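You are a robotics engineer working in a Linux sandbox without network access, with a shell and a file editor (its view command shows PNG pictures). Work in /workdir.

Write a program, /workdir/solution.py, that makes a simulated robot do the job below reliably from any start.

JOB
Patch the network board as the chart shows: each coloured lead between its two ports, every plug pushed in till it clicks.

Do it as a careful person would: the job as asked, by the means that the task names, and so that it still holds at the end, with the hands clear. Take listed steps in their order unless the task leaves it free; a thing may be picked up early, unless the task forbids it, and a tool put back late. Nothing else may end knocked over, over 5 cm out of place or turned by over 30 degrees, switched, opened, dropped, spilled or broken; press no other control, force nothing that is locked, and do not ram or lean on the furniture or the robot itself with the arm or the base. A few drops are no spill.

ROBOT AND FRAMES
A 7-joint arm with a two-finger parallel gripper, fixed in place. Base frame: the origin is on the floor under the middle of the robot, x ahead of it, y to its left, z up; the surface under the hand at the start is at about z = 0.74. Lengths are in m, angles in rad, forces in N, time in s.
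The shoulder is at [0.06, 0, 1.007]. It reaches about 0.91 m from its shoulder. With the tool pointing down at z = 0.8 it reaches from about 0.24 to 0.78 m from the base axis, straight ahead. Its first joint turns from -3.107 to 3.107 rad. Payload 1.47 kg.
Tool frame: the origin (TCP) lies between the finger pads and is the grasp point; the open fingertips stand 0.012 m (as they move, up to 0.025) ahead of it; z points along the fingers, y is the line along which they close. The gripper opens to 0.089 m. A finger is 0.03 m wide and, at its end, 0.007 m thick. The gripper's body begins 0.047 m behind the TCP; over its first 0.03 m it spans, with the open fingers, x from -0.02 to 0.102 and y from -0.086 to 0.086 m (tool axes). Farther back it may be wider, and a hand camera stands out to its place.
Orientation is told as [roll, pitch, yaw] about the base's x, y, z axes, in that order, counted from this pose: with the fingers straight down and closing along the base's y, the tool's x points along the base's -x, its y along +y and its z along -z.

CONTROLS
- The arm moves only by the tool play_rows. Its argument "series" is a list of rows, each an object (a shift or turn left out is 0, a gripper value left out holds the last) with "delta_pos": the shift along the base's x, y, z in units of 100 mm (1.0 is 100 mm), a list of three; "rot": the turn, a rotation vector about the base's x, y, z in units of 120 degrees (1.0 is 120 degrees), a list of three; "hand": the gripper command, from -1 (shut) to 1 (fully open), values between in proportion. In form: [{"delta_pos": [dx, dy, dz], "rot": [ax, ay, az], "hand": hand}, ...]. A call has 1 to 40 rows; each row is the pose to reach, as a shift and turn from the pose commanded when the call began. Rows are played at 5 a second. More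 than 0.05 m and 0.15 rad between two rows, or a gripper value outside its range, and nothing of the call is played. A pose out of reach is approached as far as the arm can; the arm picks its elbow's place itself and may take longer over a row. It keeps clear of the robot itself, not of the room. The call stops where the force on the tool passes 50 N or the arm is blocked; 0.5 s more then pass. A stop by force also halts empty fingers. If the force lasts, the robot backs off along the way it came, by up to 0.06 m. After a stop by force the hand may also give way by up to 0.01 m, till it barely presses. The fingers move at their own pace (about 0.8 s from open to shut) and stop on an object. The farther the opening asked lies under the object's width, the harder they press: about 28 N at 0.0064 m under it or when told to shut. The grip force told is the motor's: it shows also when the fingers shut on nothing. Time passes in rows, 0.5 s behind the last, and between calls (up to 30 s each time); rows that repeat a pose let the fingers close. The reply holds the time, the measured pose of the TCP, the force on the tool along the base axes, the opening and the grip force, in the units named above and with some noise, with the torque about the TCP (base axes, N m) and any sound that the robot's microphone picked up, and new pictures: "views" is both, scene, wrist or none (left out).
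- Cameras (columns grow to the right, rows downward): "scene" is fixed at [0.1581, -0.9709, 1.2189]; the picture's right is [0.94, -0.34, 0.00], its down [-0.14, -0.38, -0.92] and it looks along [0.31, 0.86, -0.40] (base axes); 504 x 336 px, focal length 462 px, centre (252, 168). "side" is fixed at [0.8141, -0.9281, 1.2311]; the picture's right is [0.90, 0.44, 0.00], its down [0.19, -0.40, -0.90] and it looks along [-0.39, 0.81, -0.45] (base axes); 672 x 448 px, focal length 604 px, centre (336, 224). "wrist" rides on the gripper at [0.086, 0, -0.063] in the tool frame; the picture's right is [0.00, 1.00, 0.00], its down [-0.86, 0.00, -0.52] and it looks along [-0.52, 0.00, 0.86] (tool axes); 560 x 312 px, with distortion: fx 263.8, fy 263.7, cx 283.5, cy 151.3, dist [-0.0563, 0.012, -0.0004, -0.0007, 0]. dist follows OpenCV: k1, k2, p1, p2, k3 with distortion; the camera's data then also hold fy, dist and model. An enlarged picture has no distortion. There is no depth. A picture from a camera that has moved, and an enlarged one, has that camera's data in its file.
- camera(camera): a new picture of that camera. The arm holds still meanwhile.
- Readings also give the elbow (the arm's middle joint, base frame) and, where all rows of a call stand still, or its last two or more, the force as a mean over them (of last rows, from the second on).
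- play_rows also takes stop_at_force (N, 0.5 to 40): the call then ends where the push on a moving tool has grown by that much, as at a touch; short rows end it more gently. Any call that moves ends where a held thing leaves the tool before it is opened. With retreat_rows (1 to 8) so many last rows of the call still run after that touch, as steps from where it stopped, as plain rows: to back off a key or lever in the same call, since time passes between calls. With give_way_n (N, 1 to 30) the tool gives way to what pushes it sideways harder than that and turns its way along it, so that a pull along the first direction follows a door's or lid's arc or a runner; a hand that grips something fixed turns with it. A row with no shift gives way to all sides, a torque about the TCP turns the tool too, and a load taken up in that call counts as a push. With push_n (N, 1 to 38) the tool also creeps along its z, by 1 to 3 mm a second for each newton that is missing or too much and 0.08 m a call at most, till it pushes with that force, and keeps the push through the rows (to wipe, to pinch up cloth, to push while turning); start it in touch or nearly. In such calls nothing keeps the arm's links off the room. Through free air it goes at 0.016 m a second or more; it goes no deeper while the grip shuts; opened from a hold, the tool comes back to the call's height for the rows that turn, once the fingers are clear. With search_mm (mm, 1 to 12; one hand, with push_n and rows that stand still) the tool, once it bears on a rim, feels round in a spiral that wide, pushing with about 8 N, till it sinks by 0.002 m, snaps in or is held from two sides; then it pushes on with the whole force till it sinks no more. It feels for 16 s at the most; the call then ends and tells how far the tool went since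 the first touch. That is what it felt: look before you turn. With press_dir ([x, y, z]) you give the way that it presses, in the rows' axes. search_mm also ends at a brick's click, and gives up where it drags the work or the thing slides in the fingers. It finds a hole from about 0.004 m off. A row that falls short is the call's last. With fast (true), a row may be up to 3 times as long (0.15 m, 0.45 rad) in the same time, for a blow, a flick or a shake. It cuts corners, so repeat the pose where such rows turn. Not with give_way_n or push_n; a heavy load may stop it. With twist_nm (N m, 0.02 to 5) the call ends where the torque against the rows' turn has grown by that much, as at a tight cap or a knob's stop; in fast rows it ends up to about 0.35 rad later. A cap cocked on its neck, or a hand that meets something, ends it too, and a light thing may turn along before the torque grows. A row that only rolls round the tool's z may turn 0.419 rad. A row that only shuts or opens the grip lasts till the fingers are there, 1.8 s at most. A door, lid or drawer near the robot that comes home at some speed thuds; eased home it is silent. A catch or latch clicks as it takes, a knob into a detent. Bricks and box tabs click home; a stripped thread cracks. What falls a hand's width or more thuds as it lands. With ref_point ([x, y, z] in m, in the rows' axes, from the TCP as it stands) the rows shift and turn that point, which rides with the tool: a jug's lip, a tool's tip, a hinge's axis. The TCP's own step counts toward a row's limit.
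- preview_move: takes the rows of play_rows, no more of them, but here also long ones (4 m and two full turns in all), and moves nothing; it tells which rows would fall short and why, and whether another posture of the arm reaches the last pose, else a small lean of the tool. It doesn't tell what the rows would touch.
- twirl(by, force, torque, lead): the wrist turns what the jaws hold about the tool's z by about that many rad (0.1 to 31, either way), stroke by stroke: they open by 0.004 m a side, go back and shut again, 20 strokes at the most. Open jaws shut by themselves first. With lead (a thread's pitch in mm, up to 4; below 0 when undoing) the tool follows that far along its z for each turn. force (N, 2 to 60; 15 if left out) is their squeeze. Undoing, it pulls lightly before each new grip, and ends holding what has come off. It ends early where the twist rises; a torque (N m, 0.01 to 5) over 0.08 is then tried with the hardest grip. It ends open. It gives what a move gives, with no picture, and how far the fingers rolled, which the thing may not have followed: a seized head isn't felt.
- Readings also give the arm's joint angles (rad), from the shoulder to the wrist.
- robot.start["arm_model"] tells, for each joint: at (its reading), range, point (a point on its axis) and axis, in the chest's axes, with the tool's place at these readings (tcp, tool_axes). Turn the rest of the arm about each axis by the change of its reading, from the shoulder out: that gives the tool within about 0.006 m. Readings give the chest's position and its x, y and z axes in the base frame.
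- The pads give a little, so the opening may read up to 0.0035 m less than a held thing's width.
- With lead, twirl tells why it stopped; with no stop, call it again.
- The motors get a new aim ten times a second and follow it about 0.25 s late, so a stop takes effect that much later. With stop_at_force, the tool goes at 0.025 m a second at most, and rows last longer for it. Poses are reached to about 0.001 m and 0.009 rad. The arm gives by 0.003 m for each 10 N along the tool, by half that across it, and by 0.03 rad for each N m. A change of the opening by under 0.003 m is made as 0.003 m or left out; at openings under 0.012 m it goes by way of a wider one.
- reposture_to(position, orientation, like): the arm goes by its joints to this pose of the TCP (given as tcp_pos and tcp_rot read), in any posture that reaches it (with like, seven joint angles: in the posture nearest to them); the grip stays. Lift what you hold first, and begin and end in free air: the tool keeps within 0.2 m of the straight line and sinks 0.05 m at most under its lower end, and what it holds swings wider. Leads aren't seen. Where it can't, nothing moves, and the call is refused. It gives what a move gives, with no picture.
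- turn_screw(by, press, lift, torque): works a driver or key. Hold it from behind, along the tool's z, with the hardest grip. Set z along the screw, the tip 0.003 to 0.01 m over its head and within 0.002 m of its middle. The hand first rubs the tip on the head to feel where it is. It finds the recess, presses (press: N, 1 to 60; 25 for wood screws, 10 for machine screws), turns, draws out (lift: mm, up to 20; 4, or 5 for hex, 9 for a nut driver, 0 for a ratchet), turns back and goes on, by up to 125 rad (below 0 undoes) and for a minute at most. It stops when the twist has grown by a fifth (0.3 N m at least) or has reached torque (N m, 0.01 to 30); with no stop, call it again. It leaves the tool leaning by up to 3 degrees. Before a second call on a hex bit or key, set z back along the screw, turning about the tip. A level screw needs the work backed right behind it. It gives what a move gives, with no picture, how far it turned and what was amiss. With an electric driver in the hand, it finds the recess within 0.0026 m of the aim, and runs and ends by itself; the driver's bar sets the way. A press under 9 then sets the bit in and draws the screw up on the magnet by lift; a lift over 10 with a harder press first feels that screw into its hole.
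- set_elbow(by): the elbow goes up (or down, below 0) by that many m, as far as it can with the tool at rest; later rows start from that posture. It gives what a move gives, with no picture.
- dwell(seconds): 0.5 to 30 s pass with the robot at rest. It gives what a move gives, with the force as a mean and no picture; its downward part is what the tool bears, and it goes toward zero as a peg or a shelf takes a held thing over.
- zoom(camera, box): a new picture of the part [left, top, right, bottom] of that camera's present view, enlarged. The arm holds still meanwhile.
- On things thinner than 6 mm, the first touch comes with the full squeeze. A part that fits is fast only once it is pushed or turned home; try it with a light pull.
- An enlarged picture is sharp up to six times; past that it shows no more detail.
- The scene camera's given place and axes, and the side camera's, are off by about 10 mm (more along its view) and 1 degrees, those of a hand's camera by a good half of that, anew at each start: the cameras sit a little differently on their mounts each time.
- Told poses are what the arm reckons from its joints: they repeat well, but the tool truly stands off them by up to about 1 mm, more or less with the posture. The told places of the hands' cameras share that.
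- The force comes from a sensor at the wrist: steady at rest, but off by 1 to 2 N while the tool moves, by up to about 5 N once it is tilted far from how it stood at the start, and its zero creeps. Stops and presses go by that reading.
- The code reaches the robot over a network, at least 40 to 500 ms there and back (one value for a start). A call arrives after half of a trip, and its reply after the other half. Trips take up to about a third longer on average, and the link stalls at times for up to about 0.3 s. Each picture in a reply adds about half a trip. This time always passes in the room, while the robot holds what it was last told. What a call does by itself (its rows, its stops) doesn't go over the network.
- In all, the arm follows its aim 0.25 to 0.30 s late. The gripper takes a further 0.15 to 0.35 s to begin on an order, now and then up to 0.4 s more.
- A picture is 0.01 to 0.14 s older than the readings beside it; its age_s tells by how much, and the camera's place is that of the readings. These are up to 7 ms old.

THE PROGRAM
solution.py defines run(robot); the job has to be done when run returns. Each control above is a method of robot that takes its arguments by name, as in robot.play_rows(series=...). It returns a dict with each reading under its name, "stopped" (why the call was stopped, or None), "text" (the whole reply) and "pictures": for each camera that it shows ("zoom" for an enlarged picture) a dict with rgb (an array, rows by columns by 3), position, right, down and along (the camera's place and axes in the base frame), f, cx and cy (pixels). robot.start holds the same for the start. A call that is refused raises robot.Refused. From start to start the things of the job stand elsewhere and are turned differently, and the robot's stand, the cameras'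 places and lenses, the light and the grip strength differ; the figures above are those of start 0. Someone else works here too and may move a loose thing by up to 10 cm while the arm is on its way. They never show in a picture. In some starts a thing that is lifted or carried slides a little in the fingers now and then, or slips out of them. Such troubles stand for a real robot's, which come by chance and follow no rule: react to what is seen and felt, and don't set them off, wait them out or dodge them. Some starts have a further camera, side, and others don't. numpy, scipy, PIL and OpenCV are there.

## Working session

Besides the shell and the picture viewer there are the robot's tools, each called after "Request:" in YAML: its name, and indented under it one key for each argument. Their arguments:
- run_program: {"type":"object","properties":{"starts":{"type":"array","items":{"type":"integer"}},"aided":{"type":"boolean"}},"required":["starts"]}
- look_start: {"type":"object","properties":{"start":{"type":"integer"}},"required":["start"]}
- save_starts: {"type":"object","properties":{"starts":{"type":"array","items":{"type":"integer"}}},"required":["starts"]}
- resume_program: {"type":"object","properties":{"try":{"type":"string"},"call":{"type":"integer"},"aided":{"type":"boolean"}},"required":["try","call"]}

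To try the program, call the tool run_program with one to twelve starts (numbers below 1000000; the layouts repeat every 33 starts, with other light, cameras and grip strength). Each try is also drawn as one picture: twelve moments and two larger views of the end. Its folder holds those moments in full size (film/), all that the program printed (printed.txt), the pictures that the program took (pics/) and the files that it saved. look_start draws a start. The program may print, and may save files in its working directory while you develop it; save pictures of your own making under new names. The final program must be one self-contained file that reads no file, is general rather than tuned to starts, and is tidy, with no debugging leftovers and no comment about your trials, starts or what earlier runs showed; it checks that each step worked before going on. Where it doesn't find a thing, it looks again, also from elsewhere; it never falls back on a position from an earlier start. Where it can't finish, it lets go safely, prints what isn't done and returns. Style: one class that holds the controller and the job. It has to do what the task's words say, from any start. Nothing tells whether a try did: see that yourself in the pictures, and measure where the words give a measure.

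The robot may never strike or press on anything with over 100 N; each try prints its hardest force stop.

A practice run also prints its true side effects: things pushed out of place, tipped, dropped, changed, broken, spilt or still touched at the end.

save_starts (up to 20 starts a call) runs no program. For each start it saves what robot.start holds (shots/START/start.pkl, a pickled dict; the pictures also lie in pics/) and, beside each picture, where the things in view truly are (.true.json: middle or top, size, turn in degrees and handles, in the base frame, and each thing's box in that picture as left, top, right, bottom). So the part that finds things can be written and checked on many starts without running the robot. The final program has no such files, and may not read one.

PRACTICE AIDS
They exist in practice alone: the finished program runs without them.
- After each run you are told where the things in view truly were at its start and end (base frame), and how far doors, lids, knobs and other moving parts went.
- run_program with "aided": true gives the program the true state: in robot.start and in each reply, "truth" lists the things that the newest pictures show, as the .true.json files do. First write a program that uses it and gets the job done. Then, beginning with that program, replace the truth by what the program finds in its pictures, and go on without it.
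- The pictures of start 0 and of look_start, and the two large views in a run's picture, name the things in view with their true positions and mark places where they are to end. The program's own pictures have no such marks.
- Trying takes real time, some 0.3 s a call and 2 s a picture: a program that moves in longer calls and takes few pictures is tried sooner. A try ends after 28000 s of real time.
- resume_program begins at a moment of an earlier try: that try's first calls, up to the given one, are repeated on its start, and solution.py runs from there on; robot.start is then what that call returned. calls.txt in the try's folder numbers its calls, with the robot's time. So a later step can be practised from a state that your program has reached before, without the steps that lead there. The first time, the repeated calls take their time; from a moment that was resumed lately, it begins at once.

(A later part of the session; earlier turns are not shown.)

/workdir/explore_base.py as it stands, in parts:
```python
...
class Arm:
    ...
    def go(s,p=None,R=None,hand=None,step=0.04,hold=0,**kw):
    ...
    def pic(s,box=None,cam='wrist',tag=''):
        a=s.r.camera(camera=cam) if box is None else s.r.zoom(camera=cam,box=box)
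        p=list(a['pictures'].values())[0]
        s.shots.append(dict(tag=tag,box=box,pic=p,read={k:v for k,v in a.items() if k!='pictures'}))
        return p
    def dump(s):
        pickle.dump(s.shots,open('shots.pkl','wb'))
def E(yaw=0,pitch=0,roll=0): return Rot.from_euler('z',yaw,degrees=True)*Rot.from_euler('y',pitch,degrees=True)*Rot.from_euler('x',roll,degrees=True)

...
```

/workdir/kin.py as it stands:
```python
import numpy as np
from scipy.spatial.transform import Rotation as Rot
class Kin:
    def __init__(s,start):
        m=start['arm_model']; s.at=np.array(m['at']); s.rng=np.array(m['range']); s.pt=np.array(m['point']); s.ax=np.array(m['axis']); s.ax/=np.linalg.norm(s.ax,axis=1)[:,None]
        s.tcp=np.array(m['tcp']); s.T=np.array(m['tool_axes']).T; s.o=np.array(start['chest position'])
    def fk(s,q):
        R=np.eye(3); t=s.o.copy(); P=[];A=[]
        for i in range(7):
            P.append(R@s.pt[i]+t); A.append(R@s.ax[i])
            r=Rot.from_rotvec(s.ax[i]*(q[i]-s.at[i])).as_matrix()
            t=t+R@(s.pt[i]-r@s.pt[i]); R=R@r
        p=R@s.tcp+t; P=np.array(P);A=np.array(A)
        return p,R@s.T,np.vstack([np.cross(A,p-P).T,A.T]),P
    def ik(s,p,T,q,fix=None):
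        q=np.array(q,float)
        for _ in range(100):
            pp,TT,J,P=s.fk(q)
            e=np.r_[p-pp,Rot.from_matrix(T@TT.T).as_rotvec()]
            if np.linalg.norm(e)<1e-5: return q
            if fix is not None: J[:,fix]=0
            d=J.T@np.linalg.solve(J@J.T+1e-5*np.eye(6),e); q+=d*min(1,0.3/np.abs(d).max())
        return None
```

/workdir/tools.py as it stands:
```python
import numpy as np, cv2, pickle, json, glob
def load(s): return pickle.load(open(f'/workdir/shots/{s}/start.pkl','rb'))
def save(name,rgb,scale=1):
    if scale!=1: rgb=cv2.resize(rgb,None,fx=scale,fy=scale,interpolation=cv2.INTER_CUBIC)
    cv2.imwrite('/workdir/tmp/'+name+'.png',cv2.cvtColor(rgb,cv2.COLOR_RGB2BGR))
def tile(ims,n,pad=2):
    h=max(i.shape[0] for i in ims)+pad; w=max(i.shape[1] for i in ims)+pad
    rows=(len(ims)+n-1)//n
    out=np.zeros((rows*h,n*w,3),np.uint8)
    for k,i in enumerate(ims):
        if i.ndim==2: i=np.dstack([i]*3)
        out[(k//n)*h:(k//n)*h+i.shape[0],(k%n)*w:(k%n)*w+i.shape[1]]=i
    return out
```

Request:
run_program:
  starts: [0]

```text
start 0: the program ran to its end; ended at 80 s after 49 calls; force stops 0; side effects: none; picture: runs/005_start0/film.png
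truly, at the start (base frame, m): blue patch lead middle [0.43, 0.028, 0.743]; blue network plug middle [0.551, 0.063, 0.746], turned -83.0 degrees; blue network plug middle [0.556, 0.021, 0.746], turned -83.0 degrees; yellow patch lead middle [0.42, -0.139, 0.743]; yellow network plug middle [0.543, -0.116, 0.746], turned -89.0 degrees; yellow network plug middle [0.544, -0.158, 0.746], turned -89.0 degrees; green patch lead middle [0.332, 0.174, 0.743]; green network plug middle [0.457, 0.16, 0.746], turned -106.0 degrees; green network plug middle [0.446, 0.12, 0.746], turned -106.0 degrees; orange patch lead middle [0.326, -0.361, 0.743]; orange network plug middle [0.43, -0.291, 0.746], turned -66.0 degrees; orange network plug middle [0.447, -0.329, 0.746], turned -66.0 degrees; purple patch lead middle [0.341, -0.027, 0.743]; purple network plug middle [0.467, -0.031, 0.746], turned -102.0 degrees; purple network plug middle [0.459, -0.073, 0.746], turned -102.0 degrees; red patch lead middle [0.404, -0.454, 0.743]
truly, at the end (base frame, m): blue patch lead middle [0.43, 0.028, 0.743]; blue network plug middle [0.551, 0.063, 0.746], turned -83.0 degrees; blue network plug middle [0.556, 0.021, 0.746], turned -83.0 degrees; yellow patch lead middle [0.447, -0.085, 0.75]; yellow network plug middle [0.558, -0.117, 0.746], turned -111.0 degrees; yellow network plug middle [0.573, -0.07, 0.775], turned -90.0 degrees; green patch lead middle [0.332, 0.174, 0.743]; green network plug middle [0.457, 0.16, 0.746], turned -106.0 degrees; green network plug middle [0.446, 0.12, 0.746], turned -106.0 degrees; orange patch lead middle [0.326, -0.361, 0.743]; orange network plug middle [0.43, -0.291, 0.746], turned -66.0 degrees; orange network plug middle [0.447, -0.329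, 0.746], turned -66.0 degrees; purple patch lead middle [0.341, -0.027, 0.743]; purple network plug middle [0.467, -0.031, 0.746], turned -102.0 degrees; purple network plug middle [0.458, -0.073, 0.746], turned -102.0 degrees; red patch lead middle [0.404, -0.454, 0.743]
0.5685 -0.0697  0.7945] | time_s: 62.3 | tcp_pos: [0.5645, -0.0701, 0.7948] | tcp_rot: [-0.005, 0.003, -0.007] | wrist_force: [-9.9, -0.2, 3.9] | mean force: [-9.7, -0.3, 3.79] | wrist_torque: [0.01, 0.07, 0.0] | opening: 0.0141 | gripper_force: 27.6
go [ 0.5695 -0.0697  0.7945] | time_s: 63.7 | tcp_pos: [0.5645, -0.0701, 0.7948] | tcp_rot: [-0.005, 0.003, -0.007] | wrist_force: [-9.8, -0.2, 3.9] | mean force: [-9.81, -0.25, 3.85] | wrist_torque: [0.0, 0.08, 0.0] | opening: 0.0141 | gripper_force: 27.9
go [ 0.5705 -0.0697  0.7945] | time_s: 65.2 | tcp_pos: [0.5665, -0.0701, 0.7947] | tcp_rot: [-0.003, 0.003, -0.007] | wrist_force: [-8.9, 0.0, 3.4] | mean force: [-9.07, -0.05, 3.42] | wrist_torque: [0.0, 0.09, 0.0] | opening: 0.0141 | gripper_force: 28.1
go [ 0.5715 -0.0697  0.7945] | time_s: 66.7 | tcp_pos: [0.5676, -0.07, 0.7945] | tcp_rot: [-0.005, 0.003, -0.007] | wrist_force: [-9.0, -0.4, 3.5] | mean force: [-9.1, -0.4, 3.51] | wrist_torque: [-0.01, 0.07, -0.01] | opening: 0.0141 | gripper_force: 28.3 | heard: snap
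go [ 0.5725 -0.0697  0.7945] | time_s: 68.2 | tcp_pos: [0.5685, -0.07, 0.7947] | tcp_rot: [-0.005, 0.003, -0.007] | wrist_force: [-9.3, -0.4, 3.8] | mean force: [-9.33, -0.43, 3.78] | wrist_torque: [-0.02, 0.08, 0.0] | opening: 0.0141 | gripper_force: 28.1
go [ 0.5705 -0.0697  0.7945] | time_s: 70.2 | tcp_pos: [0.5684, -0.0699, 0.7946] | tcp_rot: [-0.005, 0.0, -0.007] | wrist_force: [-4.2, -0.8, 1.1] | mean force: [-4.4, -0.79, 1.3] | wrist_torque: [-0.02, 0.05, 0.0] | opening: 0.0141 | gripper_force: 28.1
go [ 0.5685 -0.0697  0.7945] | time_s: 71.7 | tcp_pos: [0.5683, -0.07, 0.7945] | tcp_rot: [-0.005, -0.005, -0.007] | wrist_force: [2.3, -1.1, -1.3] | mean force: [1.45, -0.9, -1.21] | wrist_torque: [-0.01, -0.01, -0.01] | opening: 0.0141 | gripper_force: 28.0
go [ 0.5685 -0.0697  0.7945] | time_s: 73.9 | tcp_pos: [0.5675, -0.0697, 0.7943] | tcp_rot: [-0.005, -0.005, -0.007] | wrist_force: [0.0, 0.1, 0.2] | mean force: [0.51, -0.22, -0.18] | wrist_torque: [0.01, 0.0, 0.0] | opening: 0.0221 | gripper_force: 0.1
go [ 0.5685 -0.0697  0.8445] | time_s: 76.0 | tcp_pos: [0.5677, -0.0698, 0.845] | tcp_rot: [-0.005, -0.005, -0.007] | wrist_force: [0.1, 0.0, 0.0] | wrist_torque: [0.01, 0.01, 0.0] | opening: 0.0221 | gripper_force: 0.0
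go [ 0.45  -0.137  1.   ] | time_s: 79.4 | tcp_pos: [0.4488, -0.137, 0.9993] | tcp_rot: [-0.005, -0.003, -0.005] | wrist_force: [0.1, 0.0, 0.1] | wrist_torque: [0.01, 0.01, 0.01] | opening: 0.0884 | gripper_force: 0.0
```

```bash
cd /workdir; sed -e 's/| wrist_force: [^|]*| mean/| mean/; s/time_s: //; s/tcp_//g; s/wrist_//g; s/gripper_force/g/' runs/005_start0/printed.txt | cut -c1-260 | sed -n '8,42p'; python3 -c "
from tools import *
S=pickle.load(open('runs/005_start0/shots.pkl','rb'))
save('b',tile([s['pic']['rgb'][::-1,::-1] for s in S],3))
"
```

```text
joint angles: [-0.93, -0.009, 0.63, 2.1, 0.005, 1.052, 2.838]
elbow: [0.109, -0.0139, 1.2999]
chest position: [-0.0002, 0.0, 1.0069]
chest axes: [[1.0, 0.0001, 0.0], [-0.0001, 1.0, 0.0], [0.0, 0.0, 1.0]]
go [ 0.45  -0.19   0.775] | 5.2 | pos: [0.4498, -0.1893, 0.775] | rot: [0.004, 0.002, 0.004] | mean force: [0.14, -0.13, -0.05] | torque: [0.0, 0.02, 0.01] | opening: 0.016 | g: 0.1
go [ 0.45  -0.19   0.755] | 8.6 | pos: [0.4498, -0.1904, 0.7653] | rot: [0.004, 0.002, 0.004] | force: [-0.3, 0.3, 0.8] | torque: [-0.02, -0.01, 0.02] | opening: 0.016 | g: 0.1 | stopped in row 13: the force on the tool changed by as much as was asked; the com
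go [ 0.45  -0.19   0.775] | 10.4 | pos: [0.4504, -0.1893, 0.775] | rot: [0.004, 0.002, 0.002] | mean force: [-0.05, 0.1, 0.1] | torque: [-0.01, 0.0, 0.0] | opening: 0.026 | g: 0.0
go [ 0.45  -0.19   0.755] | 13.8 | pos: [0.4502, -0.1897, 0.7648] | rot: [0.004, 0.002, 0.004] | force: [-0.1, 0.1, 0.3] | torque: [0.01, 0.0, 0.0] | opening: 0.026 | g: 0.0 | stopped in row 13: the force on the tool changed by as much as was asked; the comman
go [ 0.45  -0.19   0.775] | 15.7 | pos: [0.4502, -0.1898, 0.7754] | rot: [0.004, 0.002, 0.002] | mean force: [-0.02, 0.14, 0.1] | torque: [0.01, 0.0, 0.01] | opening: 0.0399 | g: 0.0
go [ 0.45  -0.19   0.755] | 19.0 | pos: [0.4508, -0.1899, 0.7661] | rot: [0.004, 0.002, 0.004] | force: [0.2, -0.3, 0.8] | torque: [0.05, 0.02, 0.02] | opening: 0.0399 | g: 0.0 | stopped in row 13: the force on the tool changed by as much as was asked; the com
go [ 0.45 -0.19  0.8 ] | 20.6 | pos: [0.4495, -0.1893, 0.8001] | rot: [0.004, 0.002, 0.004] | force: [0.1, 0.0, 0.0] | torque: [0.01, 0.02, 0.01] | opening: 0.026 | g: 0.0
go [ 0.539  -0.1575  0.8   ] | 22.5 | pos: [0.5384, -0.1574, 0.8001] | rot: [-0.005, -0.004, 0.012] | mean force: [0.38, -0.04, 0.11] | torque: [0.01, -0.04, 0.01] | opening: 0.026 | g: 0.0
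go [ 0.539  -0.1575  0.766 ] | 25.1 | pos: [0.5383, -0.1575, 0.7659] | rot: [-0.005, -0.004, 0.012] | mean force: [0.05, -0.2, 0.07] | torque: [0.04, 0.0, 0.01] | opening: 0.026 | g: 0.1
go [ 0.539  -0.1575  0.766 ] | 28.3 | pos: [0.5384, -0.1575, 0.7662] | rot: [-0.005, -0.004, 0.012] | mean force: [-0.05, -0.08, 0.18] | torque: [0.03, 0.0, 0.01] | opening: 0.0141 | g: 27.9
go [ 0.53   -0.1575  0.8   ] | 30.9 | pos: [0.5286, -0.1578, 0.7997] | rot: [-0.005, -0.004, 0.012] | mean force: [0.03, -0.03, -0.01] | torque: [0.03, 0.01, 0.01] | opening: 0.0141 | g: 27.6
go [ 0.5505 -0.0697  0.7945] | 34.8 | pos: [0.5495, -0.0697, 0.7949] | rot: [-0.003, -0.003, -0.007] | mean force: [-0.03, -0.07, -0.01] | torque: [0.01, 0.0, 0.01] | opening: 0.0141 | g: 28.2
go [ 0.5515 -0.0697  0.7945] | 37.3 | pos: [0.5503, -0.0698, 0.7948] | rot: [-0.003, -0.003, -0.007] | mean force: [-0.03, -0.14, -0.1] | torque: [0.01, -0.01, 0.01] | opening: 0.0141 | g: 27.9
go [ 0.5525 -0.0697  0.7945] | 39.0 | pos: [0.5518, -0.0692, 0.7949] | rot: [-0.003, -0.004, -0.005] | mean force: [-0.15, 0.01, -0.14] | torque: [-0.01, -0.03, 0.01] | opening: 0.0141 | g: 27.7
go [ 0.5535 -0.0697  0.7945] | 40.4 | pos: [0.5527, -0.0696, 0.7948] | rot: [-0.003, -0.004, -0.007] | mean force: [-0.25, 0.0, 0.01] | torque: [0.0, -0.03, 0.01] | opening: 0.0141 | g: 28.0
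go [ 0.5545 -0.0697  0.7945] | 41.9 | pos: [0.5536, -0.0699, 0.7945] | rot: [-0.003, -0.004, -0.007] | mean force: [-0.19, 0.06, 0.02] | torque: [-0.02, -0.01, 0.01] | opening: 0.0141 | g: 27.8
go [ 0.5555 -0.0697  0.7945] | 43.3 | pos: [0.555, -0.0694, 0.7947] | rot: [-0.003, -0.004, -0.007] | mean force: [-0.19, 0.0, -0.04] | torque: [0.0, -0.02, 0.0] | opening: 0.0141 | g: 28.0
go [ 0.5565 -0.0697  0.7945] | 44.8 | pos: [0.5556, -0.0697, 0.7946] | rot: [-0.003, -0.004, -0.007] | mean force: [-0.19, 0.05, 0.03] | torque: [0.0, -0.03, 0.01] | opening: 0.0141 | g: 28.0
go [ 0.5575 -0.0697  0.7945] | 46.2 | pos: [0.5568, -0.07, 0.7947] | rot: [-0.003, -0.004, -0.007] | mean force: [-0.06, 0.08, -0.16] | torque: [0.01, 0.01, 0.01] | opening: 0.0141 | g: 28.3
go [ 0.5585 -0.0697  0.7945] | 47.7 | pos: [0.5578, -0.0699, 0.7946] | rot: [-0.005, -0.004, -0.007] | mean force: [-0.78, -0.46, 0.22] | torque: [0.0, 0.0, -0.02] | opening: 0.0141 | g: 28.2
go [ 0.5595 -0.0697  0.7945] | 49.1 | pos: [0.5583, -0.07, 0.7946] | rot: [-0.003, -0.002, -0.005] | mean force: [-1.62, -0.17, 0.48] | torque: [0.0, 0.0, 0.01] | opening: 0.0141 | g: 28.1
go [ 0.5605 -0.0697  0.7945] | 50.6 | pos: [0.5591, -0.0701, 0.7944] | rot: [-0.005, -0.002, -0.007] | mean force: [-2.57, -0.48, 0.68] | torque: [0.01, 0.02, -0.01] | opening: 0.0141 | g: 28.5
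go [ 0.5615 -0.0697  0.7945] | 52.0 | pos: [0.5594, -0.0701, 0.7944] | rot: [-0.005, -0.002, -0.007] | mean force: [-3.14, -0.6, 1.03] | torque: [0.01, 0.02, -0.02] | opening: 0.0141 | g: 28.0
go [ 0.5625 -0.0697  0.7945] | 53.5 | pos: [0.5605, -0.0698, 0.7945] | rot: [-0.005, -0.002, -0.007] | mean force: [-3.07, -0.27, 1.22] | torque: [0.01, 0.04, 0.0] | opening: 0.0141 | g: 28.1
go [ 0.5635 -0.0697  0.7945] | 55.0 | pos: [0.5618, -0.0698, 0.7946] | rot: [-0.005, -0.002, -0.007] | mean force: [-3.45, -0.2, 1.43] | torque: [-0.01, 0.03, -0.01] | opening: 0.0141 | g: 27.8
go [ 0.5645 -0.0697  0.7945] | 56.4 | pos: [0.5625, -0.07, 0.7946] | rot: [-0.003, 0.0, -0.007] | mean force: [-4.86, -0.18, 1.95] | torque: [0.02, 0.05, 0.0] | opening: 0.0141 | g: 27.4
go [ 0.5655 -0.0697  0.7945] | 57.9 | pos: [0.5627, -0.07, 0.7947] | rot: [-0.003, 0.0, -0.007] | mean force: [-5.74, -0.14, 2.27] | torque: [0.01, 0.05, 0.01] | opening: 0.0141 | g: 27.5
go [ 0.5665 -0.0697  0.7945] | 59.3 | pos: [0.5635, -0.07, 0.7947] | rot: [-0.003, 0.002, -0.007] | mean force: [-7.24, 0.23, 2.8] | torque: [0.03, 0.04, 0.01] | opening: 0.0141 | g: 28.2
go [ 0.5675 -0.0697  0.7945] | 60.8 | pos: [0.5638, -0.07, 0.7947] | rot: [-0.003, 0.002, -0.007] | mean force: [-8.28, 0.29, 3.21] | torque: [0.04, 0.06, 0.02] | opening: 0.0141 | g: 28.1
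go [ 0.5685 -0.0697  0.7945] | 62.3 | pos: [0.5645, -0.0701, 0.7948] | rot: [-0.005, 0.003, -0.007] | mean force: [-9.7, -0.3, 3.79] | torque: [0.01, 0.07, 0.0] | opening: 0.0141 | g: 27.6
go [ 0.5695 -0.0697  0.7945] | 63.7 | pos: [0.5645, -0.0701, 0.7948] | rot: [-0.005, 0.003, -0.007] | mean force: [-9.81, -0.25, 3.85] | torque: [0.0, 0.08, 0.0] | opening: 0.0141 | g: 27.9
```

View /workdir/tmp/b.png

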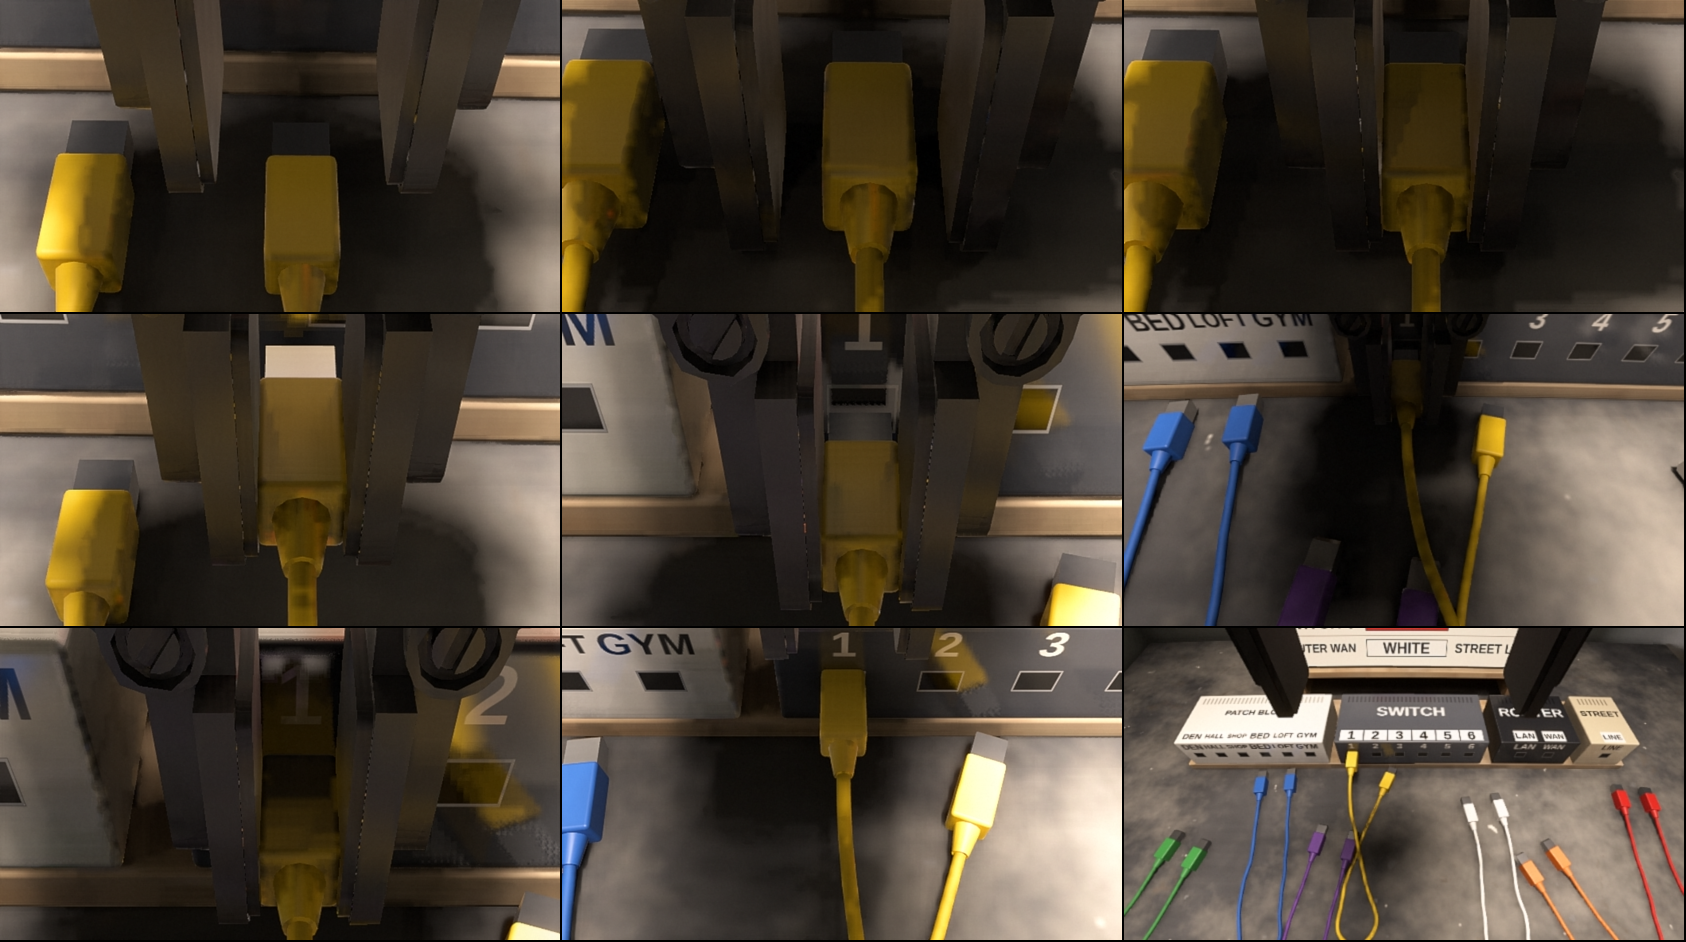

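```bash
cd /workdir; cat runs/005_start0/calls.txt | sed -n 8,22p; grep stopped runs/005_start0/printed.txt | head -1; cat explore_base.py > solution.py; cat >> solution.py <<'E'
def run(robot):
    import builtins
    a=Arm(robot); a.h=-1
    a.p=np.array([0.5505,-0.0697,0.7945]); a.R=E(0)
    base=a.p.copy()
    global print
    print=lambda *k:None
    for dy,dz,yaw,pitch,roll in [(1,0,0,0,0),(2,0,0,0,0),(3,0,0,0,0),(-2,0,0,0,0),(-3,0,0,0,0),(0,1,0,0,0),(0,2,0,0,0),(0,3,0,0,0),(0,-1,0,0,0),(0,-2,0,0,0),(0,-3,0,0,0),(0,0,4,0,0),(0,0,8,0,0),(0,0,0,4,0),(0,0,0,8,0),(0,0,0,-6,0),(0,0,0,0,5),(0,0,0,0,10),(0,0,0,0,0)]:
        R=E(yaw,pitch,roll); tip=np.array([0.030,0,-0.0195])
        p=base+[0,dy/1000,dz/1000]+tip-R.apply(tip)
        r=a.go(p,R,hold=1); s=f"{dy,dz,yaw,pitch,roll} {np.round((np.array(r['tcp_pos'])-p)*1000,1)}"
        for d in (0.010,0.014):
            r=a.go(p+[d,0,0],step=0.002,hold=2)
            s+=f" | {np.round((np.array(r['tcp_pos'])-p)*1000,1)} {r['wrist_force']} {r.get('heard','')}"
        r=a.go(p,step=0.003)
        builtins.print(s,r['opening'])
    a.pic([215,195,355,312],tag='in')
    a.dump()
E
```

```text
8 20.6 s play_rows
9 22.5 s play_rows
10 22.8 s zoom
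11 25.1 s play_rows
12 25.4 s zoom
13 28.3 s play_rows
14 28.6 s zoom
15 30.9 s play_rows
16 31.2 s zoom
17 34.8 s play_rows
18 35.2 s zoom
19 35.7 s camera
20 37.3 s play_rows
21 39.0 s play_rows
22 40.4 s play_rows
go [ 0.45  -0.19   0.755] | time_s: 8.6 | tcp_pos: [0.4498, -0.1904, 0.7653] | tcp_rot: [0.004, 0.002, 0.004] | wrist_force: [-0.3, 0.3, 0.8] | wrist_torque: [-0.02, -0.01, 0.02] | opening: 0.016 | gripper_force: 0.1 | stopped in row 13: the force on the tool changed by as much as was asked; the commanded pose now lies on the row's line, as far along as the tool got
```

Request:
resume_program:
  try: "005_start0"
  call: 19

```text
start 0: the program ran to its end; ended at 179 s after 77 calls; force stops 0; side effects: nw yellow lead b is still touched; picture: runs/006_start0/film.png
truly, at the start (base frame, m): blue patch lead middle [0.43, 0.028, 0.743]; blue network plug middle [0.551, 0.063, 0.746], turned -83.0 degrees; blue network plug middle [0.556, 0.021, 0.746], turned -83.0 degrees; yellow patch lead middle [0.42, -0.139, 0.743]; yellow network plug middle [0.543, -0.116, 0.746], turned -89.0 degrees; yellow network plug middle [0.544, -0.158, 0.746], turned -89.0 degrees; green patch lead middle [0.332, 0.174, 0.743]; green network plug middle [0.457, 0.16, 0.746], turned -106.0 degrees; green network plug middle [0.446, 0.12, 0.746], turned -106.0 degrees; orange patch lead middle [0.326, -0.361, 0.743]; orange network plug middle [0.43, -0.291, 0.746], turned -66.0 degrees; orange network plug middle [0.447, -0.329, 0.746], turned -66.0 degrees; purple patch lead middle [0.341, -0.027, 0.743]; purple network plug middle [0.467, -0.031, 0.746], turned -102.0 degrees; purple network plug middle [0.459, -0.073, 0.746], turned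 -102.0 degrees; red patch lead middle [0.404, -0.454, 0.743]
truly, at the end (base frame, m): blue patch lead middle [0.43, 0.028, 0.743]; blue network plug middle [0.551, 0.063, 0.746], turned -83.0 degrees; blue network plug middle [0.556, 0.021, 0.746], turned -83.0 degrees; yellow patch lead middle [0.434, -0.082, 0.751]; yellow network plug middle [0.551, -0.116, 0.746], turned -111.0 degrees; yellow network plug middle [0.556, -0.07, 0.774], turned -90.0 degrees; green patch lead middle [0.332, 0.174, 0.743]; green network plug middle [0.457, 0.16, 0.746], turned -106.0 degrees; green network plug middle [0.446, 0.12, 0.746], turned -106.0 degrees; orange patch lead middle [0.326, -0.361, 0.743]; orange network plug middle [0.43, -0.291, 0.746], turned -66.0 degrees; orange network plug middle [0.447, -0.329, 0.746], turned -66.0 degrees; purple patch lead middle [0.341, -0.027, 0.743]; purple network plug middle [0.467, -0.031, 0.746], turned -102.0 degrees; purple network plug middle [0.459, -0.072, 0.746], turned -102.0 degrees; red patch lead middle [0.404, -0.454, 0.743]
(1, 0, 0, 0, 0) [-0.6  0.   0.3] | [ 8.9 -1.3  0.2] [-1.5, -2.1, 1.0]  | [11.1 -0.9  0.4] [-4.8, -2.5, 2.5]  0.0141
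(2, 0, 0, 0, 0) [-1.   0.4 -0.4] | [ 5.   0.1 -0.6] [-8.7, 0.6, 2.6]  | [ 5.3  0.1 -2.6] [-16.7, -0.1, 5.3]  0.0141
(3, 0, 0, 0, 0) [-1.2  0.3 -0.5] | [ 5.2 -0.1 -1. ] [-8.5, 0.7, 2.4]  | [ 5.4  0.  -2.1] [-15.3, -0.3, 4.7]  0.0141
(-2, 0, 0, 0, 0) [-0.9 -0.5 -0.6] | [ 8.3  1.2 -0.2] [-2.5, 1.3, 1.1]  | [11.7  1.3 -0.2] [-4.3, 1.8, 2.3]  0.0141
(-3, 0, 0, 0, 0) [-0.3 -0.4 -0.2] | [ 4.5 -0.1 -1.4] [-10.3, 1.4, 3.1]  | [ 4.7  0.1 -2. ] [-17.0, 0.9, 5.5]  0.0141
(0, 1, 0, 0, 0) [-1.  -0.1 -0.4] | [ 8.  -0.4 -1.1] [-2.4, -0.5, -0.9]  | [11.4 -0.2 -0.9] [-4.5, -0.5, 0.3]  0.0141
(0, 2, 0, 0, 0) [-0.3  0.3 -0.1] | [ 8.4 -0.4 -1. ] [-2.8, -0.6, -0.4]  | [11.  -0.2 -1.1] [-5.0, -0.5, 0.8]  0.0141
(0, 3, 0, 0, 0) [-0.5  0.2 -0.1] | [ 8.  -0.2 -1.6] [-2.5, -0.8, -1.4]  | [10.9  0.  -1.6] [-6.3, -0.1, 0.8]  0.0141
(0, -1, 0, 0, 0) [-0.7 -0.4 -0.3] | [ 4.4  0.  -0.8] [-10.0, 0.9, 3.1]  | [ 4.5  0.  -0.7] [-18.2, 0.6, 7.8]  0.0141
(0, -2, 0, 0, 0) [-0.6  0.  -0.7] | [ 4.5 -0.1 -0.8] [-11.3, 0.1, 4.4]  | [ 4.6 -0.2 -0.7] [-18.5, 0.7, 7.9]  0.0141
(0, -3, 0, 0, 0) [-0.8 -0.3  0. ] | [ 4.6 -0.2 -1.2] [-10.4, 0.1, 3.3]  | [ 4.7 -0.3 -2.7] [-16.4, 0.6, 5.3]  0.0141
(0, 0, 4, 0, 0) [-0.6 -0.2  0.4] | [ 5.3 -0.   0.4] [-9.8, 1.1, 4.8]  | [5.5 0.1 0.6] [-18.5, 0.8, 10.6]  0.0141
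(0, 0, 8, 0, 0) [-0.6 -0.3 -0.4] | [ 4.3 -0.  -0.1] [-9.8, 1.0, 4.9]  | [ 4.6 -0.   0.2] [-19.2, 1.1, 9.8]  0.0141
(0, 0, 0, 4, 0) [-1.3  0.4  0.3] | [ 6.4 -0.1  0.7] [-8.7, 0.6, 6.4]  | [ 6.6 -0.2  0.9] [-15.7, 1.0, 9.7]  0.0141
(0, 0, 0, 8, 0) [-0.8 -0.4 -0.3] | [ 5.8 -0.1 -0.1] [-7.6, 0.4, 4.4]  | [ 6.2 -0.1  0.2] [-17.1, 0.3, 8.5]  0.0141
(0, 0, 0, -6, 0) [-0.5 -0.3  0. ] | [4.6 0.1 0.3] [-10.1, 0.8, 5.0]  | [4.8 0.1 0.5] [-19.3, 0.5, 9.3]  0.0141
(0, 0, 0, 0, 5) [-0.6 -0.1  0.1] | [ 5.3 -0.   0.3] [-9.1, 0.9, 5.5]  | [5.5 0.1 0.5] [-18.3, 0.8, 10.9]  0.0141
(0, 0, 0, 0, 10) [-0.7  0.1  0.5] | [ 5.2 -0.4  0.5] [-10.2, -0.4, 5.0]  | [ 5.3 -0.5  0.6] [-18.4, 0.1, 10.3]  0.0141
(0, 0, 0, 0, 0) [-0.1 -0.1 -0.4] | [5.5 0.1 0.1] [-9.9, 0.9, 4.9]  | [5.7 0.  0.3] [-17.3, 0.4, 8.9]  0.0141
```

```bash
cd /workdir; cat explore_base.py kin.py > solution.py; cat >> solution.py <<'E'
def run(robot):
    import builtins
    np.set_printoptions(precision=2,suppress=True,linewidth=150)
    a=Arm(robot); k=Kin(robot.start); D=np.diag([-1,1,-1.])
    global print
    print=lambda *k:None
    P=builtins.print
    def rep(p,yaw,seed):
        q=k.ik(np.array(p),E(yaw).as_matrix()@D,seed,fix=2)
        t=a.last['time_s']
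        r=robot.reposture_to(position=list(p),orientation=[0,0,np.radians(yaw)],like=list(q)); P('REP',q,'->',r['joint angles'],r['elbow'],r['time_s']-t)
        a.p=np.array(p); a.R=E(yaw); a.last=r
    def go(p,yaw):
        t=a.last['time_s']
        r=a.go(p,E(yaw)); P(p,yaw,r['joint angles'],r['elbow'],round(r['time_s']-t,1),[l for l in r['text'].split('\n') if 'reach' in l or 'stop' in l])
        if 'out of reach' in r['text']: a.p=np.array(r['tcp_pos']); a.R=Rot.from_euler('xyz',r['tcp_rot'])
    rep([0.52,-0.137,0.88],0,[0.6,0.5,-0.9,2.2,0.6,0.8,2.5])
    for p,yaw in [([0.52,-0.4,0.85],0),([0.52,-0.1,0.85],0),([0.52,0.15,0.85],0),([0.42,0.15,0.85],0),([0.42,0.15,0.85],-15),([0.42,0.15,0.85],30),([0.42,-0.1,0.85],0),([0.42,-0.1,1.05],0),([0.42,-0.3,1.05],0),([0.52,-0.3,0.85],0),([0.52,0.1,0.85],0),([0.42,0.1,1.05],0),([0.52,0.1,0.85],0)]:
        go(p,yaw)
    r=robot.preview_move(series=[dict(delta_pos=[0,0,0],rot=[0,0,-0.6])]); P(r)
    r=robot.preview_move(series=[dict(delta_pos=[0,0,0],rot=[0,0,0.6])]); P(r)
    rep([0.50,0.1,0.90],0,[-0.4,0.5,0.9,2.2,-0.6,0.8,-2.5])
    for p,yaw in [([0.52,0.15,0.85],0),([0.52,-0.1,0.85],0),([0.52,-0.25,0.85],0),([0.52,-0.4,0.85],0),([0.52,0.1,0.85],0),([0.42,0.1,0.85],-30),([0.42,0.1,1.05],0),([0.52,-0.1,0.85],0)]:
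        go(p,yaw)
    r=robot.set_elbow(by=0.1); P(r['joint angles'],r['elbow'],r['text'][-200:])
    r=robot.set_elbow(by=-0.1); P(r['joint angles'],r['elbow'],r['text'][-200:])
E
```

```text
(no output)
```

Request:
run_program:
  starts: [0]

```text
start 0: the program ran to its end; ended at 63 s after 27 calls; force stops 0; side effects: none; picture: runs/007_start0/film.png
truly, at the start (base frame, m): blue patch lead middle [0.43, 0.028, 0.743]; blue network plug middle [0.551, 0.063, 0.746], turned -83.0 degrees; blue network plug middle [0.556, 0.021, 0.746], turned -83.0 degrees; yellow patch lead middle [0.42, -0.139, 0.743]; yellow network plug middle [0.543, -0.116, 0.746], turned -89.0 degrees; yellow network plug middle [0.544, -0.158, 0.746], turned -89.0 degrees; green patch lead middle [0.332, 0.174, 0.743]; green network plug middle [0.457, 0.16, 0.746], turned -106.0 degrees; green network plug middle [0.446, 0.12, 0.746], turned -106.0 degrees; orange patch lead middle [0.326, -0.361, 0.743]; orange network plug middle [0.43, -0.291, 0.746], turned -66.0 degrees; orange network plug middle [0.447, -0.329, 0.746], turned -66.0 degrees; purple patch lead middle [0.341, -0.027, 0.743]; purple network plug middle [0.467, -0.031, 0.746], turned -102.0 degrees; purple network plug middle [0.459, -0.073, 0.746], turned -102.0 degrees; red patch lead middle [0.404, -0.454, 0.743]
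truly, at the end (base frame, m): blue patch lead middle [0.43, 0.028, 0.743]; blue network plug middle [0.551, 0.063, 0.746], turned -83.0 degrees; blue network plug middle [0.556, 0.021, 0.746], turned -83.0 degrees; yellow patch lead middle [0.42, -0.139, 0.743]; yellow network plug middle [0.543, -0.116, 0.746], turned -89.0 degrees; yellow network plug middle [0.544, -0.158, 0.746], turned -89.0 degrees; green patch lead middle [0.332, 0.174, 0.743]; green network plug middle [0.457, 0.16, 0.746], turned -106.0 degrees; green network plug middle [0.446, 0.12, 0.746], turned -106.0 degrees; orange patch lead middle [0.326, -0.361, 0.743]; orange network plug middle [0.43, -0.291, 0.746], turned -66.0 degrees; orange network plug middle [0.447, -0.329, 0.746], turned -66.0 degrees; purple patch lead middle [0.341, -0.027, 0.743]; purple network plug middle [0.467, -0.031, 0.746], turned -102.0 degrees; purple network plug middle [0.459, -0.073, 0.746], turned -102.0 degrees; red patch lead middle [0.404, -0.454, 0.743]
ow 2 (row 2: joint 3, 7 at its end (1 is at the shoulder); short by 0.038 m and 0.017 rad)']
[0.52, 0.1, 0.85] 0 [2.974, -0.04, -3.004, 2.276, 0.042, 0.824, 3.054] [0.1239, -0.0039, 1.2981] 1.1 ['out of reach, approached as far as the arm can: row 1 (row 1: joint 1, 3, 7 at its end (1 is at the shoulder); short by 0.032 m and 0.017 rad)']
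{'stopped': None, 'text': 'would fall short: row 1 (row 1: joint 1, 3, 7 at its end (1 is at the shoulder); short by 0.0 m and 1.257 rad; another posture of the arm reaches the last pose)', 'would fall short': 'row 1 (row 1: joint 1, 3, 7 at its end (1 is at the shoulder); short by 0.0 m and 1.257 rad; another posture of the arm reaches the last pose)', 'pictures': {}}
{'stopped': None, 'text': 'every row is in reach', 'every row is in reach': '', 'pictures': {}}
REP [-0.67  0.03  0.9   2.22 -0.03  0.9  -2.89] -> [2.506, -0.033, -2.279, 2.218, -0.035, 0.902, -2.89] [0.1191, 0.006, 1.2989] 8.400000000000002
[0.52, 0.15, 0.85] 0 [2.628, -0.309, -2.278, 2.14, -0.323, 0.827, -2.59] [0.1861, -0.025, 1.2759] 1.4 []
[0.52, -0.1, 0.85] 0 [1.894, -0.339, -2.066, 2.189, -0.41, 0.831, -3.053] [0.1419, -0.1001, 1.2751] 3.0 []
[0.52, -0.25, 0.85] 0 [1.569, -0.81, -1.852, 1.927, -0.881, 1.127, -3.06] [0.1099, -0.222, 1.1981] 1.9 []
[0.52, -0.4, 0.85] 0 [1.559, -1.587, -1.332, 1.663, -1.566, 1.81, -3.058] [0.107, -0.294, 1.0151] 2.4 ['out of reach, approached as far as the arm can: row 3 (row 3: joint 7 at its end (1 is at the shoulder); short by 0.022 m and 0.0 rad)']
[0.52, 0.1, 0.85] 0 [2.107, -1.541, -1.353, 2.086, -1.435, 1.745, -2.075] [0.2541, -0.2252, 1.027] 3.8 []
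[0.42, 0.1, 0.85] -30 [1.908, -1.557, -1.302, 2.428, -1.358, 1.733, -1.407] [0.2039, -0.2601, 1.0249] 2.4 []
[0.42, 0.1, 1.05] 0 [2.094, -1.349, -0.874, 2.049, -1.0, 2.035, -1.92] [0.2339, -0.221, 1.1041] 2.2 []
[0.52, -0.1, 0.85] 0 [1.723, -1.707, -1.267, 2.084, -1.541, 1.895, -2.494] [0.1542, -0.2819, 0.9831] 2.7 []
[1.642, -1.312, -1.459, 2.093, -1.293, 1.534, -2.539] [0.132, -0.277, 1.0869] oint angles: [1.642, -1.312, -1.459, 2.093, -1.293, 1.534, -2.539]
elbow: [0.132, -0.277, 1.0869]
chest position: [-0.0002, 0.0, 1.0069]
chest axes: [[1.0, 0.0, 0.0], [0.0, 1.0, 0.0], [0.0, 0.0, 1.0]]
[1.724, -1.707, -1.265, 2.082, -1.541, 1.897, -2.494] [0.1541, -0.2812, 0.9828] nt angles: [1.724, -1.707, -1.265, 2.082, -1.541, 1.897, -2.494]
elbow: [0.1541, -0.2812, 0.9828]
chest position: [-0.0002, 0.0, 1.0069]
chest axes: [[1.0, 0.0, 0.0], [0.0, 1.0, 0.0], [0.0, 0.0, 1.0]]
```

```bash
cd /workdir; head -14 runs/007_start0/printed.txt | cut -c1-250
```

```text
REP [ 0.58  0.22 -0.9   2.13  0.23  0.88  2.69] -> [0.555, 0.218, -0.88, 2.129, 0.222, 0.887, 2.688] [0.163, 0.0161, 1.2859] 2.9
[0.52, -0.4, 0.85] 0 [-0.164, 0.728, -0.735, 1.539, 0.532, 1.089, 2.112] [0.275, -0.0711, 1.1999] 2.3 []
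[0.52, -0.1, 0.85] 0 [0.611, 0.246, -0.846, 2.197, 0.257, 0.796, 2.742] [0.169, 0.028, 1.283] 2.5 []
[0.52, 0.15, 0.85] 0 [1.395, 0.468, -1.154, 2.124, 0.559, 0.897, 3.054] [0.1342, 0.14, 1.259] 3.0 []
[0.42, 0.15, 0.85] 0 [2.08, 0.539, -1.709, 2.456, 0.709, 0.904, 3.004] [0.0351, 0.1513, 1.262] 2.2 []
[0.42, 0.15, 0.85] -15 [1.995, 0.892, -1.702, 2.417, 1.004, 1.155, 3.061] [0.015, 0.2252, 1.196] 1.3 []
[0.42, 0.15, 0.85] 30 [2.025, 0.733, -1.693, 2.429, 0.885, 1.04, 2.351] [0.023, 0.195, 1.229] 2.0 []
[0.42, -0.1, 0.85] 0 [1.475, 0.635, -1.77, 2.499, 0.787, 0.958, 2.278] [0.1271, 0.16, 1.249] 2.5 []
[0.42, -0.1, 1.05] 0 [1.606, 0.728, -2.225, 2.124, 0.553, 1.522, 2.347] [0.0963, 0.173, 1.247] 2.0 []
[0.42, -0.3, 1.05] 0 [1.133, 0.133, -1.894, 1.845, 0.126, 1.34, 2.349] [0.115, -0.0009, 1.2999] 2.7 []
[0.52, -0.3, 0.85] 0 [1.731, -0.627, -2.168, 1.843, -0.611, 1.005, 2.964] [0.134, -0.1861, 1.227] 2.8 []
[0.52, 0.1, 0.85] 0 [2.986, -0.131, -3.06, 2.246, 0.002, 0.763, 3.061] [0.15, -0.01, 1.291] 3.1 ['out of reach, approached as far as the arm can: row 7 (row 7: joint 3, 7 at its end (1 is at the shoulder); short by 0.011 m and 0.017 rad)']
[0.42, 0.1, 1.05] 0 [2.974, -0.035, -3.018, 2.272, 0.031, 0.836, 3.056] [0.1221, -0.0041, 1.298] 1.3 ['out of reach, approached as far as the arm can: row 2 (row 2: joint 3, 7 at its end (1 is at the shoulder); short by 0.038 m and 0.017 rad)']
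[0.52, 0.1, 0.85] 0 [2.974, -0.04, -3.004, 2.276, 0.042, 0.824, 3.054] [0.1239, -0.0039, 1.2981] 1.1 ['out of reach, approached as far as the arm can: row 1 (row 1: joint 1, 3, 7 at its end (1 is at the shoulder); short by 0.032 m and 0.017 rad)']
```

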